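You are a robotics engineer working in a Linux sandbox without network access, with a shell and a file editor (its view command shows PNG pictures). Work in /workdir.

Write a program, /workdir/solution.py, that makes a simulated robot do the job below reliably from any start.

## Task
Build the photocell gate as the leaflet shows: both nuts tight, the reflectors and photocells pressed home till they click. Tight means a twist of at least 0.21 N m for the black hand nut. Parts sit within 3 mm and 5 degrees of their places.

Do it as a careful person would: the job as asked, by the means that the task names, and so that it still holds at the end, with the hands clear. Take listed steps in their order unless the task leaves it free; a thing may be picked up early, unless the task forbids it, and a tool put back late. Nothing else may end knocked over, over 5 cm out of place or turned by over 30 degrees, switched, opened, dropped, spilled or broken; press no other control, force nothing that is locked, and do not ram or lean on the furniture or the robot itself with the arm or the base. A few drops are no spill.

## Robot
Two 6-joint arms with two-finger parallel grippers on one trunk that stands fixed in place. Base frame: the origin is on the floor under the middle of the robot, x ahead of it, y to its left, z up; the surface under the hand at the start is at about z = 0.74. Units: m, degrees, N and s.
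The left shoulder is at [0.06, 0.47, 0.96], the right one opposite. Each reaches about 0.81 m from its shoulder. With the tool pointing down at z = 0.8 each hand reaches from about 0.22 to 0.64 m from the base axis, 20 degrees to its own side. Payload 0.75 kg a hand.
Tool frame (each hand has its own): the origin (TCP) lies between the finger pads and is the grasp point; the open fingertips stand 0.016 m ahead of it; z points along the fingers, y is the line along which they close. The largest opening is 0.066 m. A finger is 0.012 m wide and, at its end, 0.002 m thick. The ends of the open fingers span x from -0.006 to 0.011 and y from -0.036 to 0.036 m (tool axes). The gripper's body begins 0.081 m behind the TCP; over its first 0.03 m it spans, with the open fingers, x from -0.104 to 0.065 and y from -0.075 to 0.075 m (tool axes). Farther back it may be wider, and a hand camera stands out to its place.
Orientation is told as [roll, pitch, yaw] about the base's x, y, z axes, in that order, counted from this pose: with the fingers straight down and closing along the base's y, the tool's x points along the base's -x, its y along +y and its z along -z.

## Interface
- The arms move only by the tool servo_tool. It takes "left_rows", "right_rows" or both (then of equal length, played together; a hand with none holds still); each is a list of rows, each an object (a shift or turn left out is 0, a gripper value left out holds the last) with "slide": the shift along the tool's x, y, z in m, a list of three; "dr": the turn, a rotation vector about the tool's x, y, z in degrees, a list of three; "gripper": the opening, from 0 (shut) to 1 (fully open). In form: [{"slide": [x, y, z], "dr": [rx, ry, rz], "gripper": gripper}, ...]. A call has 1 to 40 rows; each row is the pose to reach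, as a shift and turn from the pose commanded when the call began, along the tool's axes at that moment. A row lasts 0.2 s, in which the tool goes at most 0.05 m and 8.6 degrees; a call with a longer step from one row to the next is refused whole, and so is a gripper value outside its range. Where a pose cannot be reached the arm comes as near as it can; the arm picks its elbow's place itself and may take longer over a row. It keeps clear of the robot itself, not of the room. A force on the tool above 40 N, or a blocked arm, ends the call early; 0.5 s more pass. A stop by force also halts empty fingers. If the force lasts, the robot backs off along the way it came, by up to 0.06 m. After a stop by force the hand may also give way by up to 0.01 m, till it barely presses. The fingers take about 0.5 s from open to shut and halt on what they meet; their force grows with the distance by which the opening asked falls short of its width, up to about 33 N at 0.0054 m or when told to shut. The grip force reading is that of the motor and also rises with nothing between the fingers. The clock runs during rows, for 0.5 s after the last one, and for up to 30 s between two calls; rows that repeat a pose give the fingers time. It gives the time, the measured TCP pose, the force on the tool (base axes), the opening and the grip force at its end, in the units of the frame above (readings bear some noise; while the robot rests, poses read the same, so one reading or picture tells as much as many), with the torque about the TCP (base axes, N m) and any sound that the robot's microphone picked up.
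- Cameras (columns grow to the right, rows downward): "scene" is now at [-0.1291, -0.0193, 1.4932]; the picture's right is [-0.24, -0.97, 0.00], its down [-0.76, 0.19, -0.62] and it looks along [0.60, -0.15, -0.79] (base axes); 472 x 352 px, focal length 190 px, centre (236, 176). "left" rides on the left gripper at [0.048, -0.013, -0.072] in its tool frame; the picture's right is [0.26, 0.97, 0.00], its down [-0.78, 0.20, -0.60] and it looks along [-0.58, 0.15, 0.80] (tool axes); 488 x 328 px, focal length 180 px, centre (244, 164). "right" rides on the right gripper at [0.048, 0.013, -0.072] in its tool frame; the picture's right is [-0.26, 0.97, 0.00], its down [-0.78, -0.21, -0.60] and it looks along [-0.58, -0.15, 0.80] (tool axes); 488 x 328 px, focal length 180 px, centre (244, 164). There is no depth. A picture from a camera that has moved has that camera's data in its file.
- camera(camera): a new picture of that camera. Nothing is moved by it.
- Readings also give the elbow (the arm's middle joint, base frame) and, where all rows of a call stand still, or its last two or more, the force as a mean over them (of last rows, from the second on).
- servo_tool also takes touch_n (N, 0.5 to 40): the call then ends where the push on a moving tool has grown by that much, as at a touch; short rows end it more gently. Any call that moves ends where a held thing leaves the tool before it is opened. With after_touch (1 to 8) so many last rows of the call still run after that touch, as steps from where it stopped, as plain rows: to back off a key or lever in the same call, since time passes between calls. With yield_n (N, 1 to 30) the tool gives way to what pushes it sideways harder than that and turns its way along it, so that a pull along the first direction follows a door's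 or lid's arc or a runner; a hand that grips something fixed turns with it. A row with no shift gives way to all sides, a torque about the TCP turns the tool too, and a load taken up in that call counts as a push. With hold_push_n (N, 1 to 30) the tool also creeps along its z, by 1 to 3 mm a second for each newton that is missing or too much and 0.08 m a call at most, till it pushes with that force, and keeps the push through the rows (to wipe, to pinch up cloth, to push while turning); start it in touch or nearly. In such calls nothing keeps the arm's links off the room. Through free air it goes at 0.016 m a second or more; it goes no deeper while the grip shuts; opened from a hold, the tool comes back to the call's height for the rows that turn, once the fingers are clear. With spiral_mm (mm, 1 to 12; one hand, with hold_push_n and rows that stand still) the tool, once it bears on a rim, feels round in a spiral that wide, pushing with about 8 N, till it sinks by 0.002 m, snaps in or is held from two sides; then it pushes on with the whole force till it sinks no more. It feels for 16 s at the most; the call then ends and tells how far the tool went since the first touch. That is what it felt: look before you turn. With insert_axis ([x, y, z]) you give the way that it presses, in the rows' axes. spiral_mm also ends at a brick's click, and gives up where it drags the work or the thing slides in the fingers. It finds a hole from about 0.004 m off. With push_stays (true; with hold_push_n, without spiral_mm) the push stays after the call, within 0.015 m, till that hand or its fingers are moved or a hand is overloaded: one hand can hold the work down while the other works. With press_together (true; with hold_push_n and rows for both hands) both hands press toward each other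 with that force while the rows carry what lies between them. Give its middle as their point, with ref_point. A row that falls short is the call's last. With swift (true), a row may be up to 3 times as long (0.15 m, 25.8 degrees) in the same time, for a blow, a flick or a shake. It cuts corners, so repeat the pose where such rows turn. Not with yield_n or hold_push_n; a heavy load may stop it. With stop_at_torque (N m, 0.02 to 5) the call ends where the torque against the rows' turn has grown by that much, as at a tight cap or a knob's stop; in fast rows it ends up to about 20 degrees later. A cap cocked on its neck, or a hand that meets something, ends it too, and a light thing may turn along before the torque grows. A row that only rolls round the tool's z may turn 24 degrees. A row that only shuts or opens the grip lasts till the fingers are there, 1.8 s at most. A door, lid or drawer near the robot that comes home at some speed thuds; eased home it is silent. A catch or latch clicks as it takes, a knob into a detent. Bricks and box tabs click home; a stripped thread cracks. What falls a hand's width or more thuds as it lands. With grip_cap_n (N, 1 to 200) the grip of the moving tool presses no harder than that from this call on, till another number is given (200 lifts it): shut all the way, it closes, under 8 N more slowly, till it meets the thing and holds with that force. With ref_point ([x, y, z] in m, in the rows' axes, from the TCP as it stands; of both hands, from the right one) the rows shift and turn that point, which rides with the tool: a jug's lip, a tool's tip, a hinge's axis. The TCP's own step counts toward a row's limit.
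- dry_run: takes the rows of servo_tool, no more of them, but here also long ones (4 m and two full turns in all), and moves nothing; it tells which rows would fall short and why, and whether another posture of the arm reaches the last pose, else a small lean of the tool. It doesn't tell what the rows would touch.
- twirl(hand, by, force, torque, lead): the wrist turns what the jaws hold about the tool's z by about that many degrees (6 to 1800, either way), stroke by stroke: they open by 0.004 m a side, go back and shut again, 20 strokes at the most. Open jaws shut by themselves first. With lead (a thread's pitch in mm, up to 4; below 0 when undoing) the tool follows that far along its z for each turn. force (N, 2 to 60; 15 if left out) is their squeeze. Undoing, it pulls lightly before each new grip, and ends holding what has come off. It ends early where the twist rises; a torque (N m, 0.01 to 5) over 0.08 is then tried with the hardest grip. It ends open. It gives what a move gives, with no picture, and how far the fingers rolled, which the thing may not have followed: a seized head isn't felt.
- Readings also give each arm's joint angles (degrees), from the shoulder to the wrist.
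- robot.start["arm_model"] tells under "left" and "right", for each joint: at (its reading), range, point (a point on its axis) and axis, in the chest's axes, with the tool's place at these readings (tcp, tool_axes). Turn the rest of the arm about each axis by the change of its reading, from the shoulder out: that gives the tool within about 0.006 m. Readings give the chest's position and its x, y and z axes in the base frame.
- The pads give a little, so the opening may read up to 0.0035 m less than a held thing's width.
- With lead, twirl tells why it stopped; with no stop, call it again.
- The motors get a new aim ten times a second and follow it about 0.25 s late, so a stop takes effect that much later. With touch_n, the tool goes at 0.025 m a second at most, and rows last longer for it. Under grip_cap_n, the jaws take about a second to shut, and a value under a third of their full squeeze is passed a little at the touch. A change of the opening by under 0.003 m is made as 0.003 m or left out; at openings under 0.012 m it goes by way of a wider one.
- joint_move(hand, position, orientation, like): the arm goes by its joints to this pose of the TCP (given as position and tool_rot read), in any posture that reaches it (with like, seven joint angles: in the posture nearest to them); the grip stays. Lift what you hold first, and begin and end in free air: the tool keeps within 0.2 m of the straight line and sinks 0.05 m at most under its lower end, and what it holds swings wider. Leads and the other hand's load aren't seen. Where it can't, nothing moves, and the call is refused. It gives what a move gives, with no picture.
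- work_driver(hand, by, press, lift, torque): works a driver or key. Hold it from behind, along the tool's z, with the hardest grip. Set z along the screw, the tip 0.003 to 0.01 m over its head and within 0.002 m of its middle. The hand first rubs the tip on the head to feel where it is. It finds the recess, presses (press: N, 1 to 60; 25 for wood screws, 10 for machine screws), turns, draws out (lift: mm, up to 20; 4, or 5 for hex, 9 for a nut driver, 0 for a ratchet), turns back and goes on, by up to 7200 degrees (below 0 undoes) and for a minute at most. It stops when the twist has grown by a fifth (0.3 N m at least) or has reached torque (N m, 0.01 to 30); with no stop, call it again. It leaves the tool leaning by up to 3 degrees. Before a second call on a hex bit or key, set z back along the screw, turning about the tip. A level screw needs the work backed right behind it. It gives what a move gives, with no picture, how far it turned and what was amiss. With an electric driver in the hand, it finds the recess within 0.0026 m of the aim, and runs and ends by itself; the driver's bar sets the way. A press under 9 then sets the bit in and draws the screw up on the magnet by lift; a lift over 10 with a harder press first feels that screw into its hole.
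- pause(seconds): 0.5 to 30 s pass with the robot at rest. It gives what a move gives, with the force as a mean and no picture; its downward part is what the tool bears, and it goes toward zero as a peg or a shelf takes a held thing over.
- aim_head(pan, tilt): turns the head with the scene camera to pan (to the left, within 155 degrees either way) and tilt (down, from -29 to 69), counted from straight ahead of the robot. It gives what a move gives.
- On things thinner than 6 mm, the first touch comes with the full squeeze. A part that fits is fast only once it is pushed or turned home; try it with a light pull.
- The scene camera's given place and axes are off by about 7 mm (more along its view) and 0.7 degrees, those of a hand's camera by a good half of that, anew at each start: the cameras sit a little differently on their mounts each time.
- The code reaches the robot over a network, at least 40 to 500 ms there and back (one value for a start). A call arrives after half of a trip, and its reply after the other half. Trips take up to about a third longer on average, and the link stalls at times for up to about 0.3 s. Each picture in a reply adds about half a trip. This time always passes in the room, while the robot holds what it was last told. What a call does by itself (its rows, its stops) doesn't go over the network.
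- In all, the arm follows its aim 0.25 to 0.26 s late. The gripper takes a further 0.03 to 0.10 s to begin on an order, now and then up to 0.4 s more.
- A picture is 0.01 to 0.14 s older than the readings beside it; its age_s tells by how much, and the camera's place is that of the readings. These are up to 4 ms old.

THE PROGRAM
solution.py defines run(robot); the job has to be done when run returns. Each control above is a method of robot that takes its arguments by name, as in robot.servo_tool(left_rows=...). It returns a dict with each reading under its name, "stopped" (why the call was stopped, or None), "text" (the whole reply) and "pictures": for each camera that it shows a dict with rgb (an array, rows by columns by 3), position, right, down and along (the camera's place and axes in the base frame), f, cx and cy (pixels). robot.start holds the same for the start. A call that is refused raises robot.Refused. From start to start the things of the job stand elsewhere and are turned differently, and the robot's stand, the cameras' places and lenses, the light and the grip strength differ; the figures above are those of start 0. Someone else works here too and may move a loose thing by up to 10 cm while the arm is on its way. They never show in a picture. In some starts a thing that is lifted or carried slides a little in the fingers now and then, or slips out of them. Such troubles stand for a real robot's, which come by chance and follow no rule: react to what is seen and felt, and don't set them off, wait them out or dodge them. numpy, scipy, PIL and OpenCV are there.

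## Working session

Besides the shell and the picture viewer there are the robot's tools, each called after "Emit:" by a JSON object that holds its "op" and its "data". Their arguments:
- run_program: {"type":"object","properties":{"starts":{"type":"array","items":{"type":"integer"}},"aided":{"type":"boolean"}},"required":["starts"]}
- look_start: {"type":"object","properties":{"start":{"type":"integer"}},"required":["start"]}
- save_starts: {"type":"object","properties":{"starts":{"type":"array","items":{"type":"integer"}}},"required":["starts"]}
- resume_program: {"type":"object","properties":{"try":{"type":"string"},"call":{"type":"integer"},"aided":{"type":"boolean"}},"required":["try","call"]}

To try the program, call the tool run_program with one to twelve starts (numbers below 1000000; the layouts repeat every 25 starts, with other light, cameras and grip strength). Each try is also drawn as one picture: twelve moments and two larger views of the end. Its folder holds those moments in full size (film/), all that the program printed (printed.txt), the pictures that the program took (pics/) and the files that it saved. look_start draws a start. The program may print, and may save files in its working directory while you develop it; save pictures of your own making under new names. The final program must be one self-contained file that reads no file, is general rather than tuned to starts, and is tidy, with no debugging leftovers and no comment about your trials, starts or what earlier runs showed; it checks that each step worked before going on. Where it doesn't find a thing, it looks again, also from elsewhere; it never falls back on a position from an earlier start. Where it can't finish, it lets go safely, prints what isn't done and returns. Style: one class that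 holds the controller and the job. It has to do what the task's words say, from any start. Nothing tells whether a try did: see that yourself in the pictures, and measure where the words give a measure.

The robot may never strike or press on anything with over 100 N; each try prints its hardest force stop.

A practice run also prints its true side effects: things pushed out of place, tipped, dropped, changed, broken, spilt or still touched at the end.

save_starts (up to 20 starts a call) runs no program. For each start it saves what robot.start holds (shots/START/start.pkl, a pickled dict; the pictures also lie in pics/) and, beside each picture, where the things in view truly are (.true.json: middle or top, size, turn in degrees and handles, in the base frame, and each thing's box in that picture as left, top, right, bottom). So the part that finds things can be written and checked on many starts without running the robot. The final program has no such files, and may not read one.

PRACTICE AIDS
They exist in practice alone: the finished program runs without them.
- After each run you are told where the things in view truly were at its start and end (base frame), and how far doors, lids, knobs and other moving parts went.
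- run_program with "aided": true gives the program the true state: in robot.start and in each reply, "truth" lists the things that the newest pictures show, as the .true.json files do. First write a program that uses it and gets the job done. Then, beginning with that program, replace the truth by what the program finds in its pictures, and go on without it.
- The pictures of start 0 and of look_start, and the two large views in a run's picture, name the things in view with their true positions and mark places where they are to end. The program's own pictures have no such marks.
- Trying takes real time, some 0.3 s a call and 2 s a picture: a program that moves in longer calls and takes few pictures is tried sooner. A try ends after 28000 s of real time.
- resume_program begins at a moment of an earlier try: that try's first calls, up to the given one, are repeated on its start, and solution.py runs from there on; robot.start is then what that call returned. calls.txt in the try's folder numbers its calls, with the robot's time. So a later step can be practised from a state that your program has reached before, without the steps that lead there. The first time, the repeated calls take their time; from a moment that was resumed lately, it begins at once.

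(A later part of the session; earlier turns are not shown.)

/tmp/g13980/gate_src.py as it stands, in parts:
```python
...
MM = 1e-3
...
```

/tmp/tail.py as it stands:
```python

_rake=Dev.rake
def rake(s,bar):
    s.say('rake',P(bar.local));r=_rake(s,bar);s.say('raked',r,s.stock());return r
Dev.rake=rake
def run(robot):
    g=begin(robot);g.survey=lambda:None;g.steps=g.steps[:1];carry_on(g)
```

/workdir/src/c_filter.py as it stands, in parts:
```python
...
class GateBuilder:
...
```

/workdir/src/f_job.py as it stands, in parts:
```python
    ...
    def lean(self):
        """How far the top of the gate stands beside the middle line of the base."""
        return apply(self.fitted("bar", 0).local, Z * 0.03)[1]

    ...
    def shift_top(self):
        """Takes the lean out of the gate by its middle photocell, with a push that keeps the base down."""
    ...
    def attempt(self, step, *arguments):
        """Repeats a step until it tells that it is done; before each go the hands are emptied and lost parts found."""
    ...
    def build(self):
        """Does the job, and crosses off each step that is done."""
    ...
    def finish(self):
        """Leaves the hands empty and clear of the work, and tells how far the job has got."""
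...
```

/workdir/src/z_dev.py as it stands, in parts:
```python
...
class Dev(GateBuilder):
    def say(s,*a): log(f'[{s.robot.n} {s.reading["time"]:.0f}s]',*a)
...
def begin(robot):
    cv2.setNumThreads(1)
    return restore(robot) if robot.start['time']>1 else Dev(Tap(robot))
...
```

```bash
cd /workdir; cat tl.py; echo ----; cat build.sh; echo ----; cat final.sh; echo ----; cat src/z_dev.py; echo ----; tail -40 runs/037_start137/log.txt
```

```text
def run(robot):
    g=begin(robot);g.survey=lambda:None;g.upright=False
    try:
        g.build()
        for off in (-3.2,3.2,-2.2,2.2):
            g.say('=== leaning on purpose',off);g.lean=lambda:Dev.lean(g)-off*MM;g.shift_top();del g.lean
            g.say('=== straighten',g.attempt(g.straighten))
        g.finish()
    except Exception: traceback.print_exc(file=__import__('sys').stdout)
----
#!/bin/bash
# build.sh [tail.py]: development build
cd /workdir; cat src/{a_geometry,b_models,b_parts,b_vision,c_filter,d_motion,e_plan,f_job,z_dev}.py $1 > solution.py && python3 -m py_compile solution.py && echo built
----
#!/bin/bash
cd /workdir; cat src/{a_geometry,b_models,b_parts,b_vision,c_filter,d_motion,e_plan,f_job}.py > solution.py && python3 -m py_compile solution.py && echo built final; md5sum solution.py
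----

# ---------------------------------------------------------------- development harness
import os,pickle,time,traceback
np.set_printoptions(linewidth=220,suppress=True,precision=1)
NAME={'gate base':'base','gate post':'post','guide block':'block','cross bar':'bar','black hand nut':'nut','barrel photocell':'photocell','reflector':'reflector','leaflet':'leaflet'}
LOG=None
def log(*a):
    global LOG
    LOG=LOG or open('log.txt','w');print(*a,file=LOG,flush=True)
class Tap:
    def __init__(s,robot): s.r=robot;s.Refused=robot.Refused;s.start=robot.start;s.n=0;s.most=1500;s.log=open('replies.pkl','wb');s.truth=[];pickle.dump(('start',{},robot.start),s.log)
    def __getattr__(s,name):
        def f(**k):
            if s.n>s.most: raise Enough()
            s.n+=1;r=getattr(s.r,name)(**k);s.live=r.get('truth',[]);pickle.dump((name,k,r),s.log);s.log.flush()
            if name=='camera': s.truth=r.get('truth',[]);s.rgb=r['pictures'][k['camera']]['rgb']
            else:
                x=[l for l in r['text'].split('\n') if not (l.startswith('stops so far') and 'stopped' not in r['text']) and not l.startswith(('time','left_','right_','chest','head pan','left joints','right joints','truth'))]
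                if x: log(f'  [{s.n}] {name}:',' | '.join(x)[:400])
            return r
        return f
def slim(g):
    d={k:v for k,v in g.__dict__.items() if k not in('robot','survey')};sh=[t.shape for t in g.things]
    for t in g.things: t.shape=None
    b=pickle.dumps(d)
    for t,x in zip(g.things,sh): t.shape=x
    return b
class Setback(RuntimeError):
    def __init__(s,*a): super().__init__(*a);log('SETBACK',*a)
def true_lean(T,base):
    g=lambda k,z0,z1:[t for t in T if k==NAME[t['name']] and z0<t['centre'][2]<z1]
    b=g('base',0,1);bar=g('bar',.87,.88)
    if not b or not bar: return '?'
    y=np.radians(b[0]['yaw']);v=np.array([-np.sin(y),np.cos(y),0]);v*=np.sign(v@base[:3,1])
    M=lambda L:np.mean([t['centre'] for t in L],0)
    return '%.1f base %s %s posts %s'%((M(bar+g('nut',.889,.91)+g('photocell',.884,.887))-M(b+g('reflector',.76,.762)))@v*1e3,b[0]['centre'],b[0]['yaw'],[(round(wrap(t['yaw']-b[0]['yaw'],90)),t['centre'][2]) for t in g('post',.82,.83)])
def draw(g,view,rgb,scale=2):
    m=cv2.resize(rgb[...,::-1],None,fx=scale,fy=scale,interpolation=cv2.INTER_CUBIC);L=[]
    for t,pose,e in g.outlines(view,g.things):
        col=(255,255,0) if g.fits(t.fit) else (255,0,255)
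        for u in e.pixels: cv2.circle(m,tuple(int(round(((a+.5)*scale-.5)*16)) for a in u),8,col,-1,cv2.LINE_AA,4)
        L.append((e.pixels.mean(0)*scale,t))
    flip=view.camera!='scene'
    if flip: m=m[::-1,::-1].copy()
    for u,t in L:
        if flip: u=np.array(m.shape[1::-1])-u
        if t.fit: cv2.putText(m,f'{t.kind[:3]} {t.fit.match*100:.0f} {t.fit.fill*100:.0f}',(int(u[0])+8,int(u[1])+25),0,.4,(0,255,255),1,cv2.LINE_AA)
    cv2.putText(m,f'{g.robot.n} {view.camera}',(5,20),0,.6,(0,255,255),2)
    return m
def P(p): return '(%.0f,%.0f,%.0f y%.0f t%.0f)'%(*p[:3,3]*1e3,heading(p[:3,0]),angle(p[:3,2],Z))
class Dev(GateBuilder):
    def say(s,*a): log(f'[{s.robot.n} {s.reading["time"]:.0f}s]',*a)
    def look(s,camera):
        os.makedirs('states',exist_ok=True);open(f'states/{s.robot.n+1}.pkl','wb').write(slim(s));v=super().look(camera);open(f'states/{s.robot.n}a.pkl','wb').write(slim(s));os.makedirs('seen',exist_ok=True);cv2.imwrite(f'seen/{s.robot.n:04d}.jpg',draw(s,v,s.robot.rgb));return v
    def true(s,kind,near):
        "true foot of the thing of a kind nearest to a point, in the true base's frame"
        T=s.robot.truth;b=[t for t in T if t['name']=='gate base'];c=[t for t in T if NAME[t['name']]==kind]
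        if not b or not c: return ''
        t=min(c,key=lambda t:norm(np.array(t['centre'])-near));yaw=b[0]['yaw']+180*(abs(wrap(b[0]['yaw']-heading(s.base.local[:3,0])))>90)
        return f"TRUE {apply(inverse(frame([*b[0]['centre'][:2],TABLE])@turn(Z,yaw)),t['centre'])*1e3} tilt {t['tilt']} yaw {wrap(t['yaw']-yaw,90):.0f}"
    def est(s,t):
        p=inverse(s.pose(s.base))@s.pose(t);return f"{t.kind} est {apply(p,t.shape.middle)*1e3} z-axis {p[:2,2]/DEG} yaw {wrap(heading(p[:3,0]),90):.1f}"+(f' fit {t.fit.match:.2f} {t.fit.fill:.2f} {t.fit.share:.2f} ' if t.fit else ' unseen ')+s.true(t.kind,s.middle(t))
    def pick(s,hand,thing,grasp):
        s.say('pick',hand,thing.kind,P(s.pose(thing)),'lean %.0f'%angle((s.pose(thing)@grasp)[:3,2],-Z));super().pick(hand,thing,grasp)
        s.say('  holds %.1f'%(s.opening(hand)*1e3),'in hand off',untwist(frame(-PAD)@thing.local@grasp@frame(PAD))/np.repeat([MM,DEG],3),thing.fit and '%.2f %.2f'%(thing.fit.match,thing.fit.fill))
    def put_down(s,hand,pose):
        t=s.held(hand);super().put_down(hand,pose);s.say('  put at',P(pose),'now',P(s.pose(t)),t.fit and '%.2f %.2f'%(t.fit.match,t.fit.fill))
    def plan_tow(s,thing,trouble):
        p=super().plan_tow(thing,trouble);s.say('tow',thing.kind,P(thing.local),'%.1f'%trouble(thing.local),p and (p[0],P(p[2][-1]),[t.kind for t in p[3]]));return p
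    def settle(s,hand,goal,point,tol):
        n=s.robot.n;m0=apply(goal,point)-apply(s.tool(hand),point);r=super().settle(hand,goal,point,tol)
        if tol<1e-3 or s.robot.n-n>3: s.say('    settle',s.robot.n-n,m0*1e3,'->',(apply(goal,point)-apply(s.tool(hand),point))*1e3)
        return r
    def command(s,hand,steps,opening=None,**o):
        q0=s.joints(hand);a0=s.aim[hand];r=super().command(hand,steps,opening,**o)
        with open('moves.pkl','ab') as f: pickle.dump((s.robot.n,hand,q0,a0,np.array(steps),s.joints(hand),s.reading[hand+'_ft_force'],s.reading[hand+'_torque'],s.aim_known[hand],getattr(s.held(hand),'kind',None)),f)
        return r
    def bear(s,hand,point,forces,shifts=((0,0),)):
        p0=apply(s.tool(hand),point);r=super().bear(hand,point,forces,shifts);t=s.held(hand)
        s.say('    bear',forces[-1],'w %.0f'%(np.ptp(np.array(shifts)[:,0])*500),'moved',(apply(s.tool(hand),point)-p0)*1e3,'foot',apply(inverse(s.pose(s.base))@s.tool(hand),point)*1e3,s.reading[hand+'_ft_force'],getattr(s,'shifting',0) and true_lean(s.robot.live,s.base.local) or '');return r
    def fit(s,kind,place):
        s.call('pause',seconds=.5);s.checkpoint(f'{kind}{place}_{s.robot.n}');r=super().fit(kind,place);s.say('DONE',kind,place);return r
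    def line_up(s,thing,place,entry,shift):
        r=super().line_up(thing,place,entry,shift);s.say('  lined up',shift[:2]*1e3,s.est(thing));return r
    def feel_in(s,thing,touch):
        r=super().feel_in(thing,touch);s.say('  feel_in',r,'sunk %.1f'%(s.sunk(thing,touch)*1e3));return r
    def press_home(s,thing,touch):
        r=super().press_home(thing,touch);s.say('  press_home',r,'sunk %.1f'%(s.sunk(thing,touch)*1e3));return r
    def accept(s,thing,place):
        s.say('  accept?',s.est(thing));super().accept(thing,place)
    def reach_round(s,nut,point):
        super().reach_round(nut,point);s.say('  round',s.est(nut))
    def twist_felt(s,d):
        r=super().twist_felt(d);s.tw=getattr(s,'tw',[])+[(r,round(s.opening('left')*1e3,1))];return r
    def tighten(s,nut):
        s.tw=[];r=super().tighten(nut);s.say('  TIGHT %.2f'%r,s.tw,'grip',s.reading['left_grasp_force']);return r
    def look_at_lean(s):
        super().look_at_lean();b=s.fitted('bar',0);s.say('LEAN %.2f +-%.2f'%(s.lean()*1e3,s.covariance[b.rows,b.rows][1,1]**.5*1e3),'TRUE',true_lean(s.robot.live,s.base.local))
    def shift_top(s):
        s.shifting=True;super().shift_top();s.shifting=False;s.say('  shifted: TRUE',true_lean(s.robot.live,s.base.local))
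    def search(s):
        s.say('search',s.missing());super().search();s.say('searched',s.missing(),s.stock())
    def survey(s):
        r=super().survey();s.say('survey',s.missing(),s.stock());return r
    def stock(s): return ' '.join(f'{t.kind[:3]}{P(s.pose(t))}t{t.trust}' for t in s.things if t.seat is None and t.kind not in FIXED)
    def inspect_load(s,hand):
        t=s.held(hand);a=t.local;n=s.robot.n;r=super().inspect_load(hand);d=untwist(frame(-PAD)@t.local@inverse(a)@frame(PAD))/np.repeat([MM,DEG],3)
        if norm(d[:3])>1.5 or norm(d[3:])>2.5 or s.robot.n-n>1: s.say('  SLID',t.kind,d,s.robot.n-n,t.fit and '%.2f %.2f'%(t.fit.match,t.fit.fill))
        return r
    def checkpoint(s,name):
        pickle.dump((s.robot.n,pickle.loads(slim(s))),open(f'ck_{name}.pkl','wb'));s.say('checkpoint',name)
def restore(robot):
    import glob
    for f in sorted(glob.glob('/workdir/runs/*/ck_*.pkl'))[::-1]:
        n,d=pickle.load(open(f,'rb'))
        if 'last_seen' in d and abs(d['reading']['time']-robot.start['time'])<.3 and norm(np.subtract(d['reading']['left_position'],robot.start['left_position']))<1e-3:
            g=Dev.__new__(Dev);g.__dict__=d;g.robot=Tap(robot);g.robot.n=n;print('restored',f);g.steps=d.get('steps') or [x for x in STEPS if not g.fitted(*x)]
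            for t in g.things: t.shape=MODELS['empty stand' if t.kind=='stand' else t.kind]
            return g
def begin(robot):
    cv2.setNumThreads(1)
    return restore(robot) if robot.start['time']>1 else Dev(Tap(robot))
class Enough(BaseException): pass
def carry_on(g):
    try:
        g.build();g.finish();g.say('LEFT',g.steps);print('LEFT',g.steps,g.robot.n,'calls','cpu %.0f'%time.process_time())
    except Enough: print('CUT OFF',g.steps)
    except Exception: traceback.print_exc(file=__import__('sys').stdout)
def run(robot):
    g=begin(robot)
    if robot.start['time']>1: g.survey=lambda:None
    carry_on(g)
----
[765 1855s] checkpoint photocell52_765
[765 1855s] pick right photocell (298,-310,740 y0 t0) lean 0
[775 1874s]   holds 16.6 in hand off [-0.3 -0.   1.3 -0.9 -0.2 -0. ] 0.87 0.70
[782 1889s]   put at (340,20,740 y30 t0) now (338,20,740 y30 t0) 0.84 0.63
[782 1889s] pick left photocell (338,20,740 y30 t0) lean 0
[791 1911s]   holds 16.6 in hand off [ 0.2  0.2 -2.6  0.3 -0.3  0.1] 0.74 0.69
[795 1923s]     settle 0 [ 0.1  0.2 -2.2] -> [ 0.1  0.2 -2.2]
[795 1923s]   lined up [0. 0.] photocell est [ 50.8  -0.7 191. ] z-axis [-0.2 -0.1] yaw 45.0 fit 0.72 0.65 0.82 TRUE [ 51.    0.8 193. ] tilt 1 yaw 42
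[799 1930s]   feel_in True sunk 9.3
[801 1934s]     bear 12 w 0 moved [-0.9 -0.  -0.7] foot [ 51.7   0.4 102.1] [0.5, 0.1, 6.3] 
[802 1936s]     bear 20 w 0 moved [-0.3 -0.1 -0.5] foot [ 51.7   0.7 101.6] [4.4, -2.2, 17.6] 
  [803] servo_tool: heard: snap
[803 1937s]     bear 27 w 0 moved [-1.1  0.1 -2.7] foot [52.1  1.7 98.9] [6.6, -2.9, 22.6] 
[804 1938s]     bear 0 w 0 moved [-0.  -0.3  0.2] foot [51.8  1.8 99.1] [3.0, -1.3, -3.2] 
[804 1938s]   press_home True sunk 42.9
[808 1945s]   accept? photocell est [ 51.6   0.1 144.6] z-axis [-0.5  0.3] yaw -0.1 fit 0.72 0.50 0.73 TRUE [ 51.5   2.8 146. ] tilt 1 yaw 42
[808 1945s] DONE photocell 52
[812 1958s] LEAN 3.24 +-0.17 TRUE 2.9 base [0.35, 0.292, 0.759] -75.0 posts [(-2, 0.826), (-2, 0.826)]
[817 1972s]     bear 10 w 0 moved [ 1.1  0.2 -0.1] foot [  0.8   0.6 159.7] [-1.6, 2.0, 8.6] 1.9 base [0.35, 0.292, 0.759] -75.0 posts [(-2, 0.825), (-2, 0.825)]
[818 1973s]     bear 10 w 0 moved [1.5 0.2 0.1] foot [  0.6  -0.9 159.8] [3.5, -1.0, 10.6] 0.1 base [0.35, 0.292, 0.759] -75.0 posts [(-2, 0.825), (-2, 0.825)]
[819 1974s]     bear 10 w 0 moved [ 0.1 -0.   0. ] foot [  0.6  -1.  159.8] [2.5, -2.0, 10.8] -0.0 base [0.35, 0.292, 0.759] -75.0 posts [(-2, 0.825), (-2, 0.825)]
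[820 1976s]     bear 10 w 0 moved [ 0.  0. -0.] foot [  0.6  -1.  159.8] [2.4, -1.4, 10.9] -0.0 base [0.35, 0.292, 0.759] -75.0 posts [(-2, 0.825), (-2, 0.825)]
[821 1977s]     bear 10 w 0 moved [-0.   0.1  0. ] foot [  0.7  -1.  159.8] [1.6, -2.2, 10.8] -0.0 base [0.35, 0.292, 0.759] -75.0 posts [(-2, 0.825), (-2, 0.825)]
[822 1979s]     bear 10 w 0 moved [0. 0. 0.] foot [  0.7  -1.  159.8] [3.0, -0.9, 10.8] -0.0 base [0.35, 0.292, 0.759] -75.0 posts [(-2, 0.825), (-2, 0.825)]
[823 1980s]     bear 10 w 0 moved [0. 0. 0.] foot [  0.7  -1.  159.8] [2.0, -0.6, 11.1] -0.0 base [0.35, 0.292, 0.759] -75.0 posts [(-2, 0.825), (-2, 0.825)]
[824 1982s]     bear 10 w 0 moved [0. 0. 0.] foot [  0.7  -1.  159.8] [1.9, -0.9, 10.7] -0.0 base [0.35, 0.292, 0.759] -75.0 posts [(-2, 0.825), (-2, 0.825)]
[825 1983s]     bear 0 w 0 moved [-0.1 -0.1  0.1] foot [  0.6  -0.9 159.9] [2.6, -1.2, -2.6] -0.0 base [0.35, 0.292, 0.759] -75.0 posts [(-2, 0.825), (-2, 0.825)]
[827 1986s]   shifted: TRUE -0.0 base [0.35, 0.292, 0.759] -75.0 posts [(-2, 0.825), (-2, 0.825)]
[831 1997s] LEAN 0.33 +-0.16 TRUE -0.0 base [0.35, 0.292, 0.759] -75.0 posts [(-2, 0.825), (-2, 0.825)]
[831 1997s] === leaning on purpose -3.2
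```

```bash
cd /workdir; cat src/f_job.py
```

```text
    # ------------------------------------------------------------ finding things

    def peek(self, hand, point, swing=0):
        """Looks at a point with a hand's camera. Tells whether the hand could get there."""
        for distance, lean in grid((0.3, 0.36), range(0, 60, 5)):
            tool = turn(Z, heading(point - SHOULDER[hand]) + swing) @ turn(Y, -lean) @ DOWN
            tool = frame(point - apply(tool, CAMERA[hand][:3, 3] + distance * unit(Z - X / 3))) @ tool
            if tool[2, 3] > 0.915 and self.reaches(hand, tool) and self.room(gripper(hand, WIDEST), tool, self.obstacles()) > 0.02:
                self.travel(hand, tool, WIDEST)
                self.look(hand)
                return True
        return False

    def overview(self, pan=0):
        for hand in HANDS:
            self.park(hand)
        self.call("aim_head", pan=pan, tilt=50)
        self.look("scene")

    def survey(self):
        """A first look at everything, which also calibrates the arms against each other."""
        self.overview()
        for hand, side in (("right", -1), ("left", 1)):
            for base in self.all_of("base"):
                self.peek(hand, self.middle(base))
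            for point in TABLE_POINTS[:4]:
                self.peek(hand, point * [1, side, 1])

    def search(self):
        """Looks around, first where something was last seen, until every part is found."""
        lost = self.last_seen[:-3:-1]
        table = [point * [1, side, 1] for point in TABLE_POINTS for side in (1, -1)]
        for swing in (0, 65, -65):
            doubtful = [self.middle(thing) for thing in self.things if thing.trust < 1 and thing.kind in HANDLING]
            for point in doubtful + lost + [None] + table:
                if not self.missing():
                    break
                if point is None:
                    self.overview(swing / 4)
                else:
                    any(self.peek(hand, point, swing) for hand in (HANDS if point[1] > -0.02 else HANDS[::-1]))
        self.not_found = self.missing()

    # ------------------------------------------------------------ handling parts

    def confirm(self, hand, thing, planned):
        """Looks at a thing that is about to be gripped. Raises Setback if it is not as planned."""
        self.look(hand)
        if not (self.knows(thing) and self.fits(thing.fit)):
            thing.trust = min(thing.trust, 0)
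            raise Setback(f"the {thing.kind} is not where it was")
        change = untwist(inverse(planned) @ self.pose(thing))
        if norm(change[:3]) > 0.012 or norm(change[3:]) > 10 * DEG:
            raise Setback(f"the {thing.kind} does not lie as it seemed to")

    def take_hold(self, hand, thing, grasp):
        """Comes down on a thing and closes the fingers on it."""
        width, opening, planned = HANDLING[thing.kind].width, HANDLING[thing.kind].opening, self.pose(thing)
        self.travel(hand, lifted(planned @ grasp, HOVER), WIDEST)
        self.confirm(hand, thing, planned)
        if self.room(gripper(hand, opening), self.pose(thing) @ grasp, self.obstacles(thing)) < -4 * MM:
            raise Setback(f"something is in the way of the {thing.kind}")
        if norm((self.pose(thing) @ grasp - self.tool(hand))[:2, 3]) > 4.5 * MM:
            self.settle(hand, lifted(self.pose(thing) @ grasp, HOVER), PAD, 3 * MM)
        self.glide(hand, lifted(self.pose(thing) @ grasp, 0.018), opening=opening)
        self.confirm(hand, thing, planned)
        self.glide(hand, self.pose(thing) @ grasp)
        self.settle(hand, self.pose(thing) @ grasp, PAD, 1.2 * MM)
        local = inverse(self.tool(hand)) @ self.pose(thing)
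        if not -5 < self.grip(hand, 0) - width < 4:
            self.grip(hand, opening)
            self.glide(hand, lifted(self.tool(hand), HOVER))
            self.loosen(thing, doubts(4, 0, 0, 5))
            self.look(hand)
            raise Setback(f"the fingers did not close well on the {thing.kind}")
        # The pads centre the thing and square it up; along them it stays as it was.
        error = untwist(frame(-PAD) @ local @ grasp @ frame(PAD)) * [1, 0, 1, 0, 1, 0]
        local = frame(PAD) @ twist(error) @ frame(-PAD) @ inverse(squared(thing.kind, grasp))
        self.attach(thing, hand, local, GRIP_DOUBT)

    def inspect_load(self, hand):
        """Looks how the held thing sits in the fingers now, and tells whether that was seen. Raises Setback if it is gone."""
        for _ in range(2):
            self.check_load(hand)
            self.look(hand)
            if self.fits(self.held(hand).fit):
                return True
        return False

    def pick(self, hand, thing, grasp):
        rise = self.rise(thing)
        self.take_hold(hand, thing, grasp)
        self.lifted_kinds.add(thing.kind)
        self.glide(hand, lifted(self.tool(hand), rise))
        self.inspect_load(hand)

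    def let_go(self, hand, parent, local, spread, rise=HOVER):
        """Opens the fingers on a thing that now stands by itself, rises, and looks at it."""
        thing = self.held(hand)
        self.grip(hand, HANDLING[thing.kind].opening)
        self.attach(thing, parent, local, spread)
        self.glide(hand, lifted(self.tool(hand), rise), 10 * MM)
        self.grip(hand, WIDEST)
        self.look(hand)
        thing.trust = 2 * self.fits(thing.fit)

    def put_down(self, hand, pose):
        thing = self.held(hand)
        self.travel(hand, lifted(pose @ inverse(thing.local), 0.018))
        self.inspect_load(hand)
        if self.room(thing.shape, pose, self.obstacles()) < 2 * MM:
            raise Setback(f"the place for the {thing.kind} is taken")
        self.glide(hand, lifted(pose @ inverse(thing.local), -1.5 * MM), 4 * MM)
        self.check_load(hand)
        if norm((self.pose(thing) - pose)[:3, 3]) > 0.015:
            raise Setback(f"the {thing.kind} does not get down to the table")
        rest = self.rested(thing.kind, self.pose(thing))
        self.let_go(hand, None, rest, resting_doubts(rest, 2))

    def set_aside(self, hand):
        """Puts down what a hand holds, wherever there is room."""
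        thing = self.held(hand)
        if thing:
            obstacles = self.obstacles()
            spots = self.free_spots(thing, obstacles + self.site())
            pose = self.put_down_pose(hand, thing, inverse(thing.local), spots, obstacles)[1]
            if pose is None:
                raise Setback(f"there is no room to put down the {thing.kind}")
            self.put_down(hand, pose)

    def move(self, thing, keep_out=None):
        """Takes a loose thing to a better place. Tells whether there was a way to."""
        plan = self.plan_move(thing, keep_out or self.site())
        if plan:
            hand, grasp, pose = plan
            self.pick(hand, thing, grasp)
            self.put_down(hand, pose)
        return bool(plan)

    def tow(self, thing, trouble):
        """Slides a long thing to where it gives less trouble, or first moves a part that is in its way."""
        plan = self.plan_tow(thing, trouble)
        if not plan:
            return False
        hand, grasp, poses, in_way = plan
        if in_way:
            swept = [(thing.shape, pose, 0.02) for pose in poses] + [(gripper(hand, WIDEST), pose @ grasp, 0) for pose in poses]
            site = [(MODELS["gate"], poses[-1], 0)] if thing is self.base else self.site()
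            return any(self.move(other, swept + site) for other in in_way)
        self.take_hold(hand, thing, grasp)
        lag = np.zeros(3)
        try:
            for pose in poses[1:] + [poses[-1]] * 2:
                goal = pose @ grasp
                self.follow(hand, line(frame(lag) @ self.tool(hand), frame(lag) @ goal, 0.01))
                lag = lag + 0.8 * (goal - self.tool(hand))[:3, 3] * [1, 1, 0]
                lag *= min(1, 0.055 / norm(lag))
                self.check_load(hand)
            self.follow(hand, line(frame(0.5 * lag) @ self.tool(hand), self.tool(hand), 0.01))
        finally:
            if self.held(hand):
                self.let_go(hand, None, self.rested(thing.kind, self.pose(thing)), doubts(4, 0.3, 0.1, 4))
        return True

    def rake(self, bar):
        """Draws a bar that no hand can grip nearer, with open fingers. Tells whether there was a way to."""
        plan, planned = self.plan_rake(bar), bar.local
        if not plan:
            return False
        hand, start, end = plan
        self.travel(hand, lifted(start, HOVER), WIDEST)
        self.confirm(hand, bar, planned)
        change = bar.local @ inverse(planned)
        self.glide(hand, lifted(change @ start, 0.015))
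        self.settle(hand, lifted(change @ start, 0.015), PAD, 2 * MM)
        for pose in (start, end, lifted(end, HOVER)):
            self.glide(hand, change @ pose)
        self.forget(bar)
        self.search()
        return True

    def bring_near(self, thing):
        """Makes a part easier for the left hand to take. Tells whether anything could be done."""
        far_bar = thing.kind == "bar" and thing.parent is None and self.bar_trouble(thing.local) > 2.5
        if far_bar and (self.tow(thing, self.bar_trouble) or self.rake(thing)):
            return True
        near = [other for other in self.things if self.is_loose(other) and norm(self.middle(other) - self.middle(thing)) < 0.12]
        near.sort(key=lambda other: norm(self.middle(other) - self.middle(thing)))
        return self.move(thing) or any(self.move(other, self.site() + [(thing.shape, self.pose(thing), 0.05)])
                                       for other in near if other is not thing)

    def fetch(self, kind, place):
        """Gets a part of a kind into the left hand, gripped so that it can be fitted at a place."""
        for _ in range(8):
            parts = sorted((thing for thing in self.all_of(kind) if thing.seat is None and thing.trust > 0),
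                           key=lambda thing: (thing.parent is not self.base, thing.trust < 2, norm(self.middle(thing)[:2] - HANDOVER)))
            for thing in parts:
                found = self.fitting_grasp(thing, self.pose(thing), place)
                if found:
                    self.pick("left", thing, found[1])
                    return thing
            if not any(self.bring_near(thing) for thing in parts):
                break
        self.not_found = []
        raise Setback(f"no {kind} can be got hold of")

    # ------------------------------------------------------------ fitting parts

    def touch_pose(self, thing, place, entry):
        return self.entries(thing.kind, place)[entry] @ inverse(thing.local) @ frame(X * AIM_OFF.get(thing.kind, 0))

    def confirm_base(self, planned):
        """Raises Setback if the last picture speaks against the base, with what is built on it, being near a planned pose."""
        shown = [other.fit for other in self.things if other.fit and (other is self.base or other.seat is not None)]
        if sum(fit.size for fit in shown) > 20 and not any(map(self.fits, shown)):
            self.base.trust = min(self.base.trust, 0)
        if self.base.trust < 1 or norm((self.base.local - planned)[:3, 3]) > 0.02:
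            raise Setback("the base is not where it was")

    def bring(self, thing, place):
        """Carries the held part to above its place, and tells in which of its like poses it is to go on."""
        found, planned = self.best_entry(thing.kind, place, inverse(thing.local)), self.base.local
        if not found:
            raise Setback(f"there is no room to fit the {thing.kind}")
        height, aside = STUD + 0.015 if thing.kind == "block" else 0.018, LOOK_FROM.get(thing.kind, (0, 0, 0))
        self.travel("left", lifted(self.touch_pose(thing, place, found[1]), height) @ frame(aside))
        self.inspect_load("left")
        self.confirm_base(planned)
        if thing.kind in LOOK_FROM:
            self.glide("left", lifted(self.touch_pose(thing, place, found[1]), height - 7 * MM))
        return found[1]

    def line_up(self, thing, place, entry, shift):
        """Holds the part just above where it goes on, shifted sideways. Gives the tool's pose at first touch."""
        touch = frame(shift) @ self.touch_pose(thing, place, entry)
        self.glide("left", lifted(touch, 5 * MM), 4 * MM)
        for _ in range(3):
            before, planned = touch @ inverse(self.tool("left")), self.base.local
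            if not self.inspect_load("left"):
                raise Setback(f"it is not clear how the {thing.kind} sits in the fingers")
            self.confirm_base(planned)
            touch = frame(shift) @ self.touch_pose(thing, place, entry)
            change = norm(apply(touch @ inverse(self.tool("left")) - before, self.middle(thing)))
            self.settle("left", lifted(touch, 4 * MM), thing.local[:3, 3], 0.7 * MM)
            if change < 1.5 * MM:
                break
        return touch

    def sunk(self, thing, touch):
        """How far the held part is below where it first touches."""
        return apply(touch - self.tool("left"), thing.local[:3, 3])[2]

    def feel_in(self, thing, touch):
        """Lowers the held part step by step, with a small circling push where it sticks. Tells whether it has sunk in."""
        around, enough = np.arange(16) * np.pi / 4, HANDLING[thing.kind].sure * MM
        # A photocell would swing in the fingers under such a push.
        widths = [] if thing.kind == "photocell" else [4 * MM, 2 * MM]
        self.glide("left", lifted(touch, -1.5 * MM), 2.5 * MM)
        while self.sunk(thing, touch) < enough:
            before = self.sunk(thing, touch)
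            self.glide("left", lifted(touch, -before - 3.5 * MM), 2.5 * MM)
            self.check_load("left")
            if self.sunk(thing, touch) < min(before + 1.5 * MM, enough):
                if not widths:
                    return False
                circle = widths.pop() * np.c_[np.cos(around), np.sin(around)]
                self.bear("left", thing.local[:3, 3], [12], np.r_[circle, np.zeros((2, 2))])
        return True

    def press_home(self, thing, touch):
        """Takes a part that has found its way down to its seat. Tells whether it got there, with a click if it has one."""
        depth, foot = HANDLING[thing.kind].depth * MM, thing.local[:3, 3]
        if thing.kind == "nut":
            return True
        # A block is let slide the last bit by itself, or its post would meet the palm.
        rest = depth - self.sunk(thing, touch) - 0.013 * (thing.kind == "block")
        self.glide("left", frame(apply(self.tool("left") - touch, foot) - Z * rest) @ touch, 4 * MM)
        self.check_load("left")
        if thing.kind == "block":
            return self.sunk(thing, touch) > depth / 2
        for force in (12, 20, 27, 33) if thing.kind in CLICKING else (12,):
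            self.bear("left", foot, [force - 4, force, force])
            if self.clicked() or self.sunk(thing, touch) > depth + 0.015:
                break
        self.bear("left", foot, [force / 2, 0])
        self.check_load("left")
        # A post that sticks halfway rights itself and drops once it is let go.
        enough = depth / 2 if thing.kind == "post" else depth - 4 * MM
        return self.clicked() if thing.kind in CLICKING else self.sunk(thing, touch) > enough

    def clicked(self):
        return "snap" in self.sounds or "click" in self.sounds

    def insert(self, thing, place):
        """Puts the held part on at its place and lets it go there."""
        entry, seat, patience = self.bring(thing, place), seat_pose(thing.kind, place), len(SHIFTS)
        for shift in SHIFTS:
            touch = self.line_up(thing, place, entry, self.base.local[:3, :2] @ shift)
            if not self.best_entry(thing.kind, place, inverse(thing.local)):
                raise Setback(f"the {thing.kind} has slid too far in the fingers")
            entered = self.feel_in(thing, touch)
            if entered and self.press_home(thing, touch):
                break
            self.glide("left", lifted(self.tool("left"), self.sunk(thing, touch) + 0.01), 4 * MM)
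            self.loosen(self.base, doubts(0.7, 0, 0, 0.4))
            patience -= 6 if entered else 1
            if patience <= 0:
                raise Setback(f"the {thing.kind} does not go on")
        if thing.kind == "nut":
            self.roll("left", -STROKE - self.aim["left"][5], stop_at_torque=0.15)
            seat = lifted(seat, 7 * MM)
        self.let_go("left", self.base, seat, doubts(0.7, 3, 1.5, 2), HOVER + 0.085 * (thing.kind == "block"))

    def sits(self, thing, seat):
        """Tells whether a part that was left at its seat has clicked, or else is seen to sit there."""
        if thing.kind in CLICKING:
            return self.clicked()
        error = untwist(inverse(seat) @ thing.local)
        home = error[2] < 2.5 * MM and norm(error[:2]) < 3 * MM and norm(error[3:]) < 4.5 * DEG
        return self.knows(thing) and self.fits(thing.fit) and (home or thing.kind == "nut")

    def accept(self, thing, place):
        """Enters a part that was left at its place as fitted. In doubt it is looked at from other sides."""
        seat = seat_pose(thing.kind, place)
        for swing in (0, 50, -50):
            if self.knows(thing) and not self.sits(thing, seat):
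                self.loosen(thing, doubts(0.5, 2, 1, 1))
                self.peek("left", self.middle(thing), swing)
        if not self.sits(thing, seat):
            raise Setback(f"the {thing.kind} does not sit well")
        if thing.kind == "nut":
            self.attach(thing, self.base, lifted(seat, (thing.local - seat)[2, 3]), doubts(0.6, 2, 0.3, 1))
        else:
            self.attach(thing, self.base, seat, doubts(0.6, 0.4, 0.4, 1))
        thing.seat, thing.trust = place, 3

    def look_at_seat(self, kind, place):
        """Sees whether a part that was lost above its place has fallen into it."""
        seat = self.base.local @ seat_pose(kind, place)
        if norm((self.tool("left") - seat)[:2, 3]) < 0.1:
            self.glide("left", self.raised("left", self.tool("left"), self.tool("left")[2, 3] + HANDLING[kind].depth * MM + HOVER))
            self.grip("left", WIDEST)
            thing = self.add(kind, self.base, lifted(seat_pose(kind, place), 3 * MM), doubts(0.7, 4, 1.5, 2))
            self.look("left")
            if self.fits(thing.fit) and thing.fit.match > 0.7:
                self.accept(thing, place)
            else:
                self.forget(thing)

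    def wind_up(self, degrees):
        """Lifts the open fingers clear of the bar and turns the wrist back to an angle."""
        self.glide("left", lifted(self.tool("left"), 0.014))
        self.roll("left", degrees - self.aim["left"][5])

    def reach_round(self, nut, point):
        """Lowers the open fingers round a nut on its stud, with a point of the tool on its axis."""
        for _ in range(2):
            self.loosen(nut, doubts(0.2, 1.2, 0, 0))
            self.look("left")
            if self.fits(nut.fit):
                break
        else:
            self.forget(nut)
            raise Setback("the nut is not on its stud")
        middle = np.r_[self.middle(nut)[:2], self.base.local[2, 3] + (HANDLING["nut"].seat + 12) * MM]
        goal = frame(middle) @ turn(Z, heading(self.tool("left")[:3, 1]) - 90) @ DOWN @ frame(-point)
        if norm((goal - self.tool("left"))[:2, 3]) > 6 * MM:
            self.glide("left", lifted(goal, 0.02))
        self.glide("left", goal)
        self.settle("left", goal, point, 1.2 * MM)

    def twist_felt(self, degrees):
        """Turns the wrist on a little, and tells the twist that it then bears."""
        self.roll("left", -degrees)
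        return self.reading["left_torque"][2]

    def tighten(self, nut):
        """Turns a seated nut on in small steps with the full grip. Gives the most twist beyond the wrist's friction."""
        self.wind_up(90)
        friction = np.mean([self.twist_felt(6) for _ in range(5)])
        self.reach_round(nut, PAD)
        self.grip("left", 0)
        twists, most = [0, 0], 0
        while most < TWIST and len(twists) < 28 and self.opening("left") / MM > HANDLING["nut"].width - 4.5:
            twists.append(self.twist_felt(2 if twists[-1] > 0.1 else 5) - friction)
            most = max(most, np.mean(twists[-3:]))
        self.grip("left", WIDEST)
        return most

    def screw_down(self, nut):
        """Runs a nut down its stud stroke by stroke, with a light grip, and then tightens it."""
        above = frame(self.middle(nut) + Z * HOVER) @ turn(Z, heading(self.middle(nut) - SHOULDER["left"])) @ DOWN
        if norm((above - self.tool("left"))[:3, 3]) > 0.03:
            self.travel("left", above, WIDEST)
        stops = 0
        for _ in range(16):
            self.wind_up(STROKE)
            self.reach_round(nut, PAD * Z)
            self.grip("left", 0, LIGHT_GRIP)
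            stops = 0 if self.roll("left", -2 * STROKE, stop_at_torque=0.09) else stops + 1
            self.grip("left", WIDEST)
            seated = stops and nut.local[2, 3] / MM < HANDLING["nut"].seat + 1 + 1.5 * stops
            tight = seated and self.tighten(nut) > LEAST_TWIST
            if tight:
                break
        self.glide("left", lifted(self.tool("left"), HOVER), 10 * MM)
        if not tight:
            raise Setback("the nut does not get tight")

    def lean(self):
        """How far the top of the gate stands beside the middle line of the base."""
        return apply(self.fitted("bar", 0).local, Z * 0.03)[1]

    def look_at_lean(self):
        """Finds out anew, from two sides, how the posts lean with all that they carry."""
        sway, bar = np.zeros(len(self.covariance)), self.fitted("bar", 0)
        for thing in self.things:
            if thing.seat is not None and thing.kind in SWAYING:
                self.attach(thing, self.base, seat_pose(thing.kind, thing.seat), doubts(0.3, 0.5, 0.2, 1.5))
                sway[thing.rows] = adjoint(inverse(thing.local) @ frame(Z * SOCKET))[:, 3] * DEG
        self.covariance += np.outer(sway, sway)
        self.loosen(self.base, doubts(1.5, 0, 0, 0.5))
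        for swing in (80, -80):
            self.peek("left", self.middle(self.base), swing)
        if self.covariance[bar.rows, bar.rows][1, 1] > (0.7 * MM) ** 2:
            raise Setback("the gate is not seen well")

    def shift_top(self):
        """Takes the lean out of the gate by its middle photocell, with a push that keeps the base down."""
        cell, opening = self.fitted("photocell", 0), HANDLING["photocell"].opening
        for _, grasp in islice(self.picks("left", cell, self.pose(cell), grasp_set("photocell", "fit"), self.obstacles(cell),
                                          lambda grasp: 20 * abs(grasp[1, 1])), 1):
            self.travel("left", lifted(self.pose(cell) @ grasp, HOVER), WIDEST)
            self.look("left")
            self.glide("left", self.pose(cell) @ grasp, opening=opening)
            self.settle("left", self.pose(cell) @ grasp, PAD, 1.2 * MM)
            self.grip("left", 0)
            across = self.base.local[:3, 1]
            goal = apply(self.tool("left"), PAD) @ across - self.lean()
            for _ in range(8):
                miss = goal - apply(self.tool("left"), PAD) @ across
                if abs(miss) > 0.3 * MM:
                    self.bear("left", PAD, [10, 10, 10], [across[:2] * (miss + 0.5 * MM * np.sign(miss))])
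            self.bear("left", PAD, [5, 0])
            self.grip("left", opening)
            self.glide("left", lifted(self.tool("left"), HOVER), 10 * MM)

    # ------------------------------------------------------------ the job

    def place_base(self):
        """Slides the base toward where it is best built on. Tells whether that is done."""
        return self.base_trouble(self.base.local) < 1.5 or not self.tow(self.base, self.base_trouble)

    def clear_site(self):
        """Moves a part that the growing gate would hem in. Tells whether none is left."""
        return not any(thing.kind != "reflector" and self.is_loose(thing) and self.hemmed_in(thing) and self.move(thing)
                       for thing in self.things)

    def prepare(self):
        """Makes the site ready to build on; the base is only slid while it is bare of posts. Tells whether that is done."""
        return (self.fitted("post", POST_PLACES[0]) or self.place_base()) and self.clear_site()

    def fit(self, kind, place):
        """One step of the leaflet."""
        try:
            if not self.fitted(kind, place):
                thing, self.sounds = self.fetch(kind, place), ""
                self.insert(thing, place)
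                self.accept(thing, place)
            if kind == "nut":
                self.screw_down(self.fitted(kind, place))
        except Setback:
            if kind in self.missing() and not self.held("left"):
                self.look_at_seat(kind, place)
            raise
        return True

    def straighten(self):
        """Rights the finished gate, whose posts have play in their sockets. Tells whether it was seen to be upright."""
        self.look_at_lean()
        upright = abs(self.lean()) < MOST_LEAN
        if not upright:
            self.shift_top()
        return upright

    def attempt(self, step, *arguments):
        """Repeats a step until it tells that it is done; before each go the hands are emptied and lost parts found."""
        patience = 12
        while patience > 0:
            patience -= 1
            try:
                for hand in HANDS:
                    self.set_aside(hand)
                if self.missing() not in ([], self.not_found):
                    self.search()
                if step(*arguments):
                    return True
            except (Setback, ValueError) as setback:
                print("Setback:", setback)
                patience -= 2
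        return False

    def build(self):
        """Does the job, and crosses off each step that is done."""
        with suppress(Setback):
            self.survey()
        rounds = 0
        while self.steps and rounds < 3:
            self.attempt(self.prepare)
            if self.attempt(self.fit, *self.steps[0]):
                self.steps, rounds = self.steps[1:], 0
            else:
                rounds += 1
        self.upright = not self.steps and self.attempt(self.straighten)

    def finish(self):
        """Leaves the hands empty and clear of the work, and tells how far the job has got."""
        for hand in HANDS:
            for _ in range(3):
                with suppress(Setback):
                    self.set_aside(hand)
                    self.park(hand)
        for kind, place in self.steps:
            print(f"Not done: the {kind} at {place} mm from the middle of the base.")
        if not self.steps:
            print("The gate is built." if self.upright else "Not done: setting the finished gate upright.")


def run(robot):
    builder = GateBuilder(robot)
    try:
        builder.build()
    finally:
        builder.finish()
```

```bash
cd /workdir; cat > tl.py <<'E'

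Dev.off=0
Dev.lean=lambda s:GateBuilder.lean(s)-s.off*MM
def run(robot):
    g=begin(robot);g.survey=lambda:None;g.upright=False
    try:
        g.build()
        for off in (-3.2,3.2,-2.0,2.0):
            g.say('=== leaning on purpose',off);g.off=off;g.shift_top();g.off=0
            g.say('=== straighten',g.attempt(g.straighten))
        g.finish()
    except Exception: traceback.print_exc(file=__import__('sys').stdout)
E
./build.sh tl.py
```

```text
built
```

Emit:
{"op": "resume_program", "data": {"try": "035_start137", "call": 764, "aided": true}}

```text
start 137: the program ran to its end; ended at 2302 s after 205 calls; force stops 0; side effects: none; picture: runs/038_start137/film.png
truly, at the start (base frame, m): gate base middle [0.392, 0.091, 0.759], turned -55.0 degrees; gate post middle [0.56, 0.296, 0.816], turned -90.0 degrees; guide block middle [0.629, 0.252, 0.755], turned 110.0 degrees; gate post middle [0.56, 0.244, 0.816], turned -90.0 degrees; guide block middle [0.562, 0.41, 0.755], turned 97.0 degrees; cross bar middle [0.58, 0.035, 0.747], turned -90.0 degrees; black hand nut middle [0.227, -0.122, 0.748], turned -126.0 degrees; black hand nut middle [0.311, -0.114, 0.748], turned -67.0 degrees; barrel photocell middle [0.459, -0.15, 0.783], turned -14.0 degrees; reflector middle [0.597, -0.389, 0.747], turned -111.0 degrees; barrel photocell middle [0.294, -0.311, 0.783], turned -2.0 degrees; reflector middle [0.397, -0.089, 0.747], turned 77.0 degrees; barrel photocell middle [0.642, -0.032, 0.783], turned -105.0 degrees
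truly, at the end (base frame, m): gate base middle [0.35, 0.292, 0.759], turned -75.0 degrees; gate post middle [0.323, 0.396, 0.825], turned -77.0 degrees; guide block middle [0.377, 0.187, 0.793], turned 103.0 degrees; gate post middle [0.378, 0.188, 0.825], turned -76.0 degrees; guide block middle [0.323, 0.396, 0.793], turned 103.0 degrees; cross bar middle [0.35, 0.292, 0.875], turned -75.0 degrees; black hand nut middle [0.323, 0.396, 0.891], turned 98.0 degrees; black hand nut middle [0.378, 0.188, 0.891], turned -92.0 degrees; barrel photocell middle [0.363, 0.241, 0.885], turned 36.0 degrees; reflector middle [0.337, 0.342, 0.761], turned -35.0 degrees; barrel photocell middle [0.337, 0.342, 0.885], turned 54.0 degrees; reflector middle [0.363, 0.241, 0.761], turned 121.0 degrees; barrel photocell middle [0.35, 0.292, 0.885], turned -73.0 degrees; reflector middle [0.35, 0.292, 0.761], turned -45.0 degrees
restored /workdir/runs/035_start137/ck_photocell52_764.pkl
The gate is built.
```

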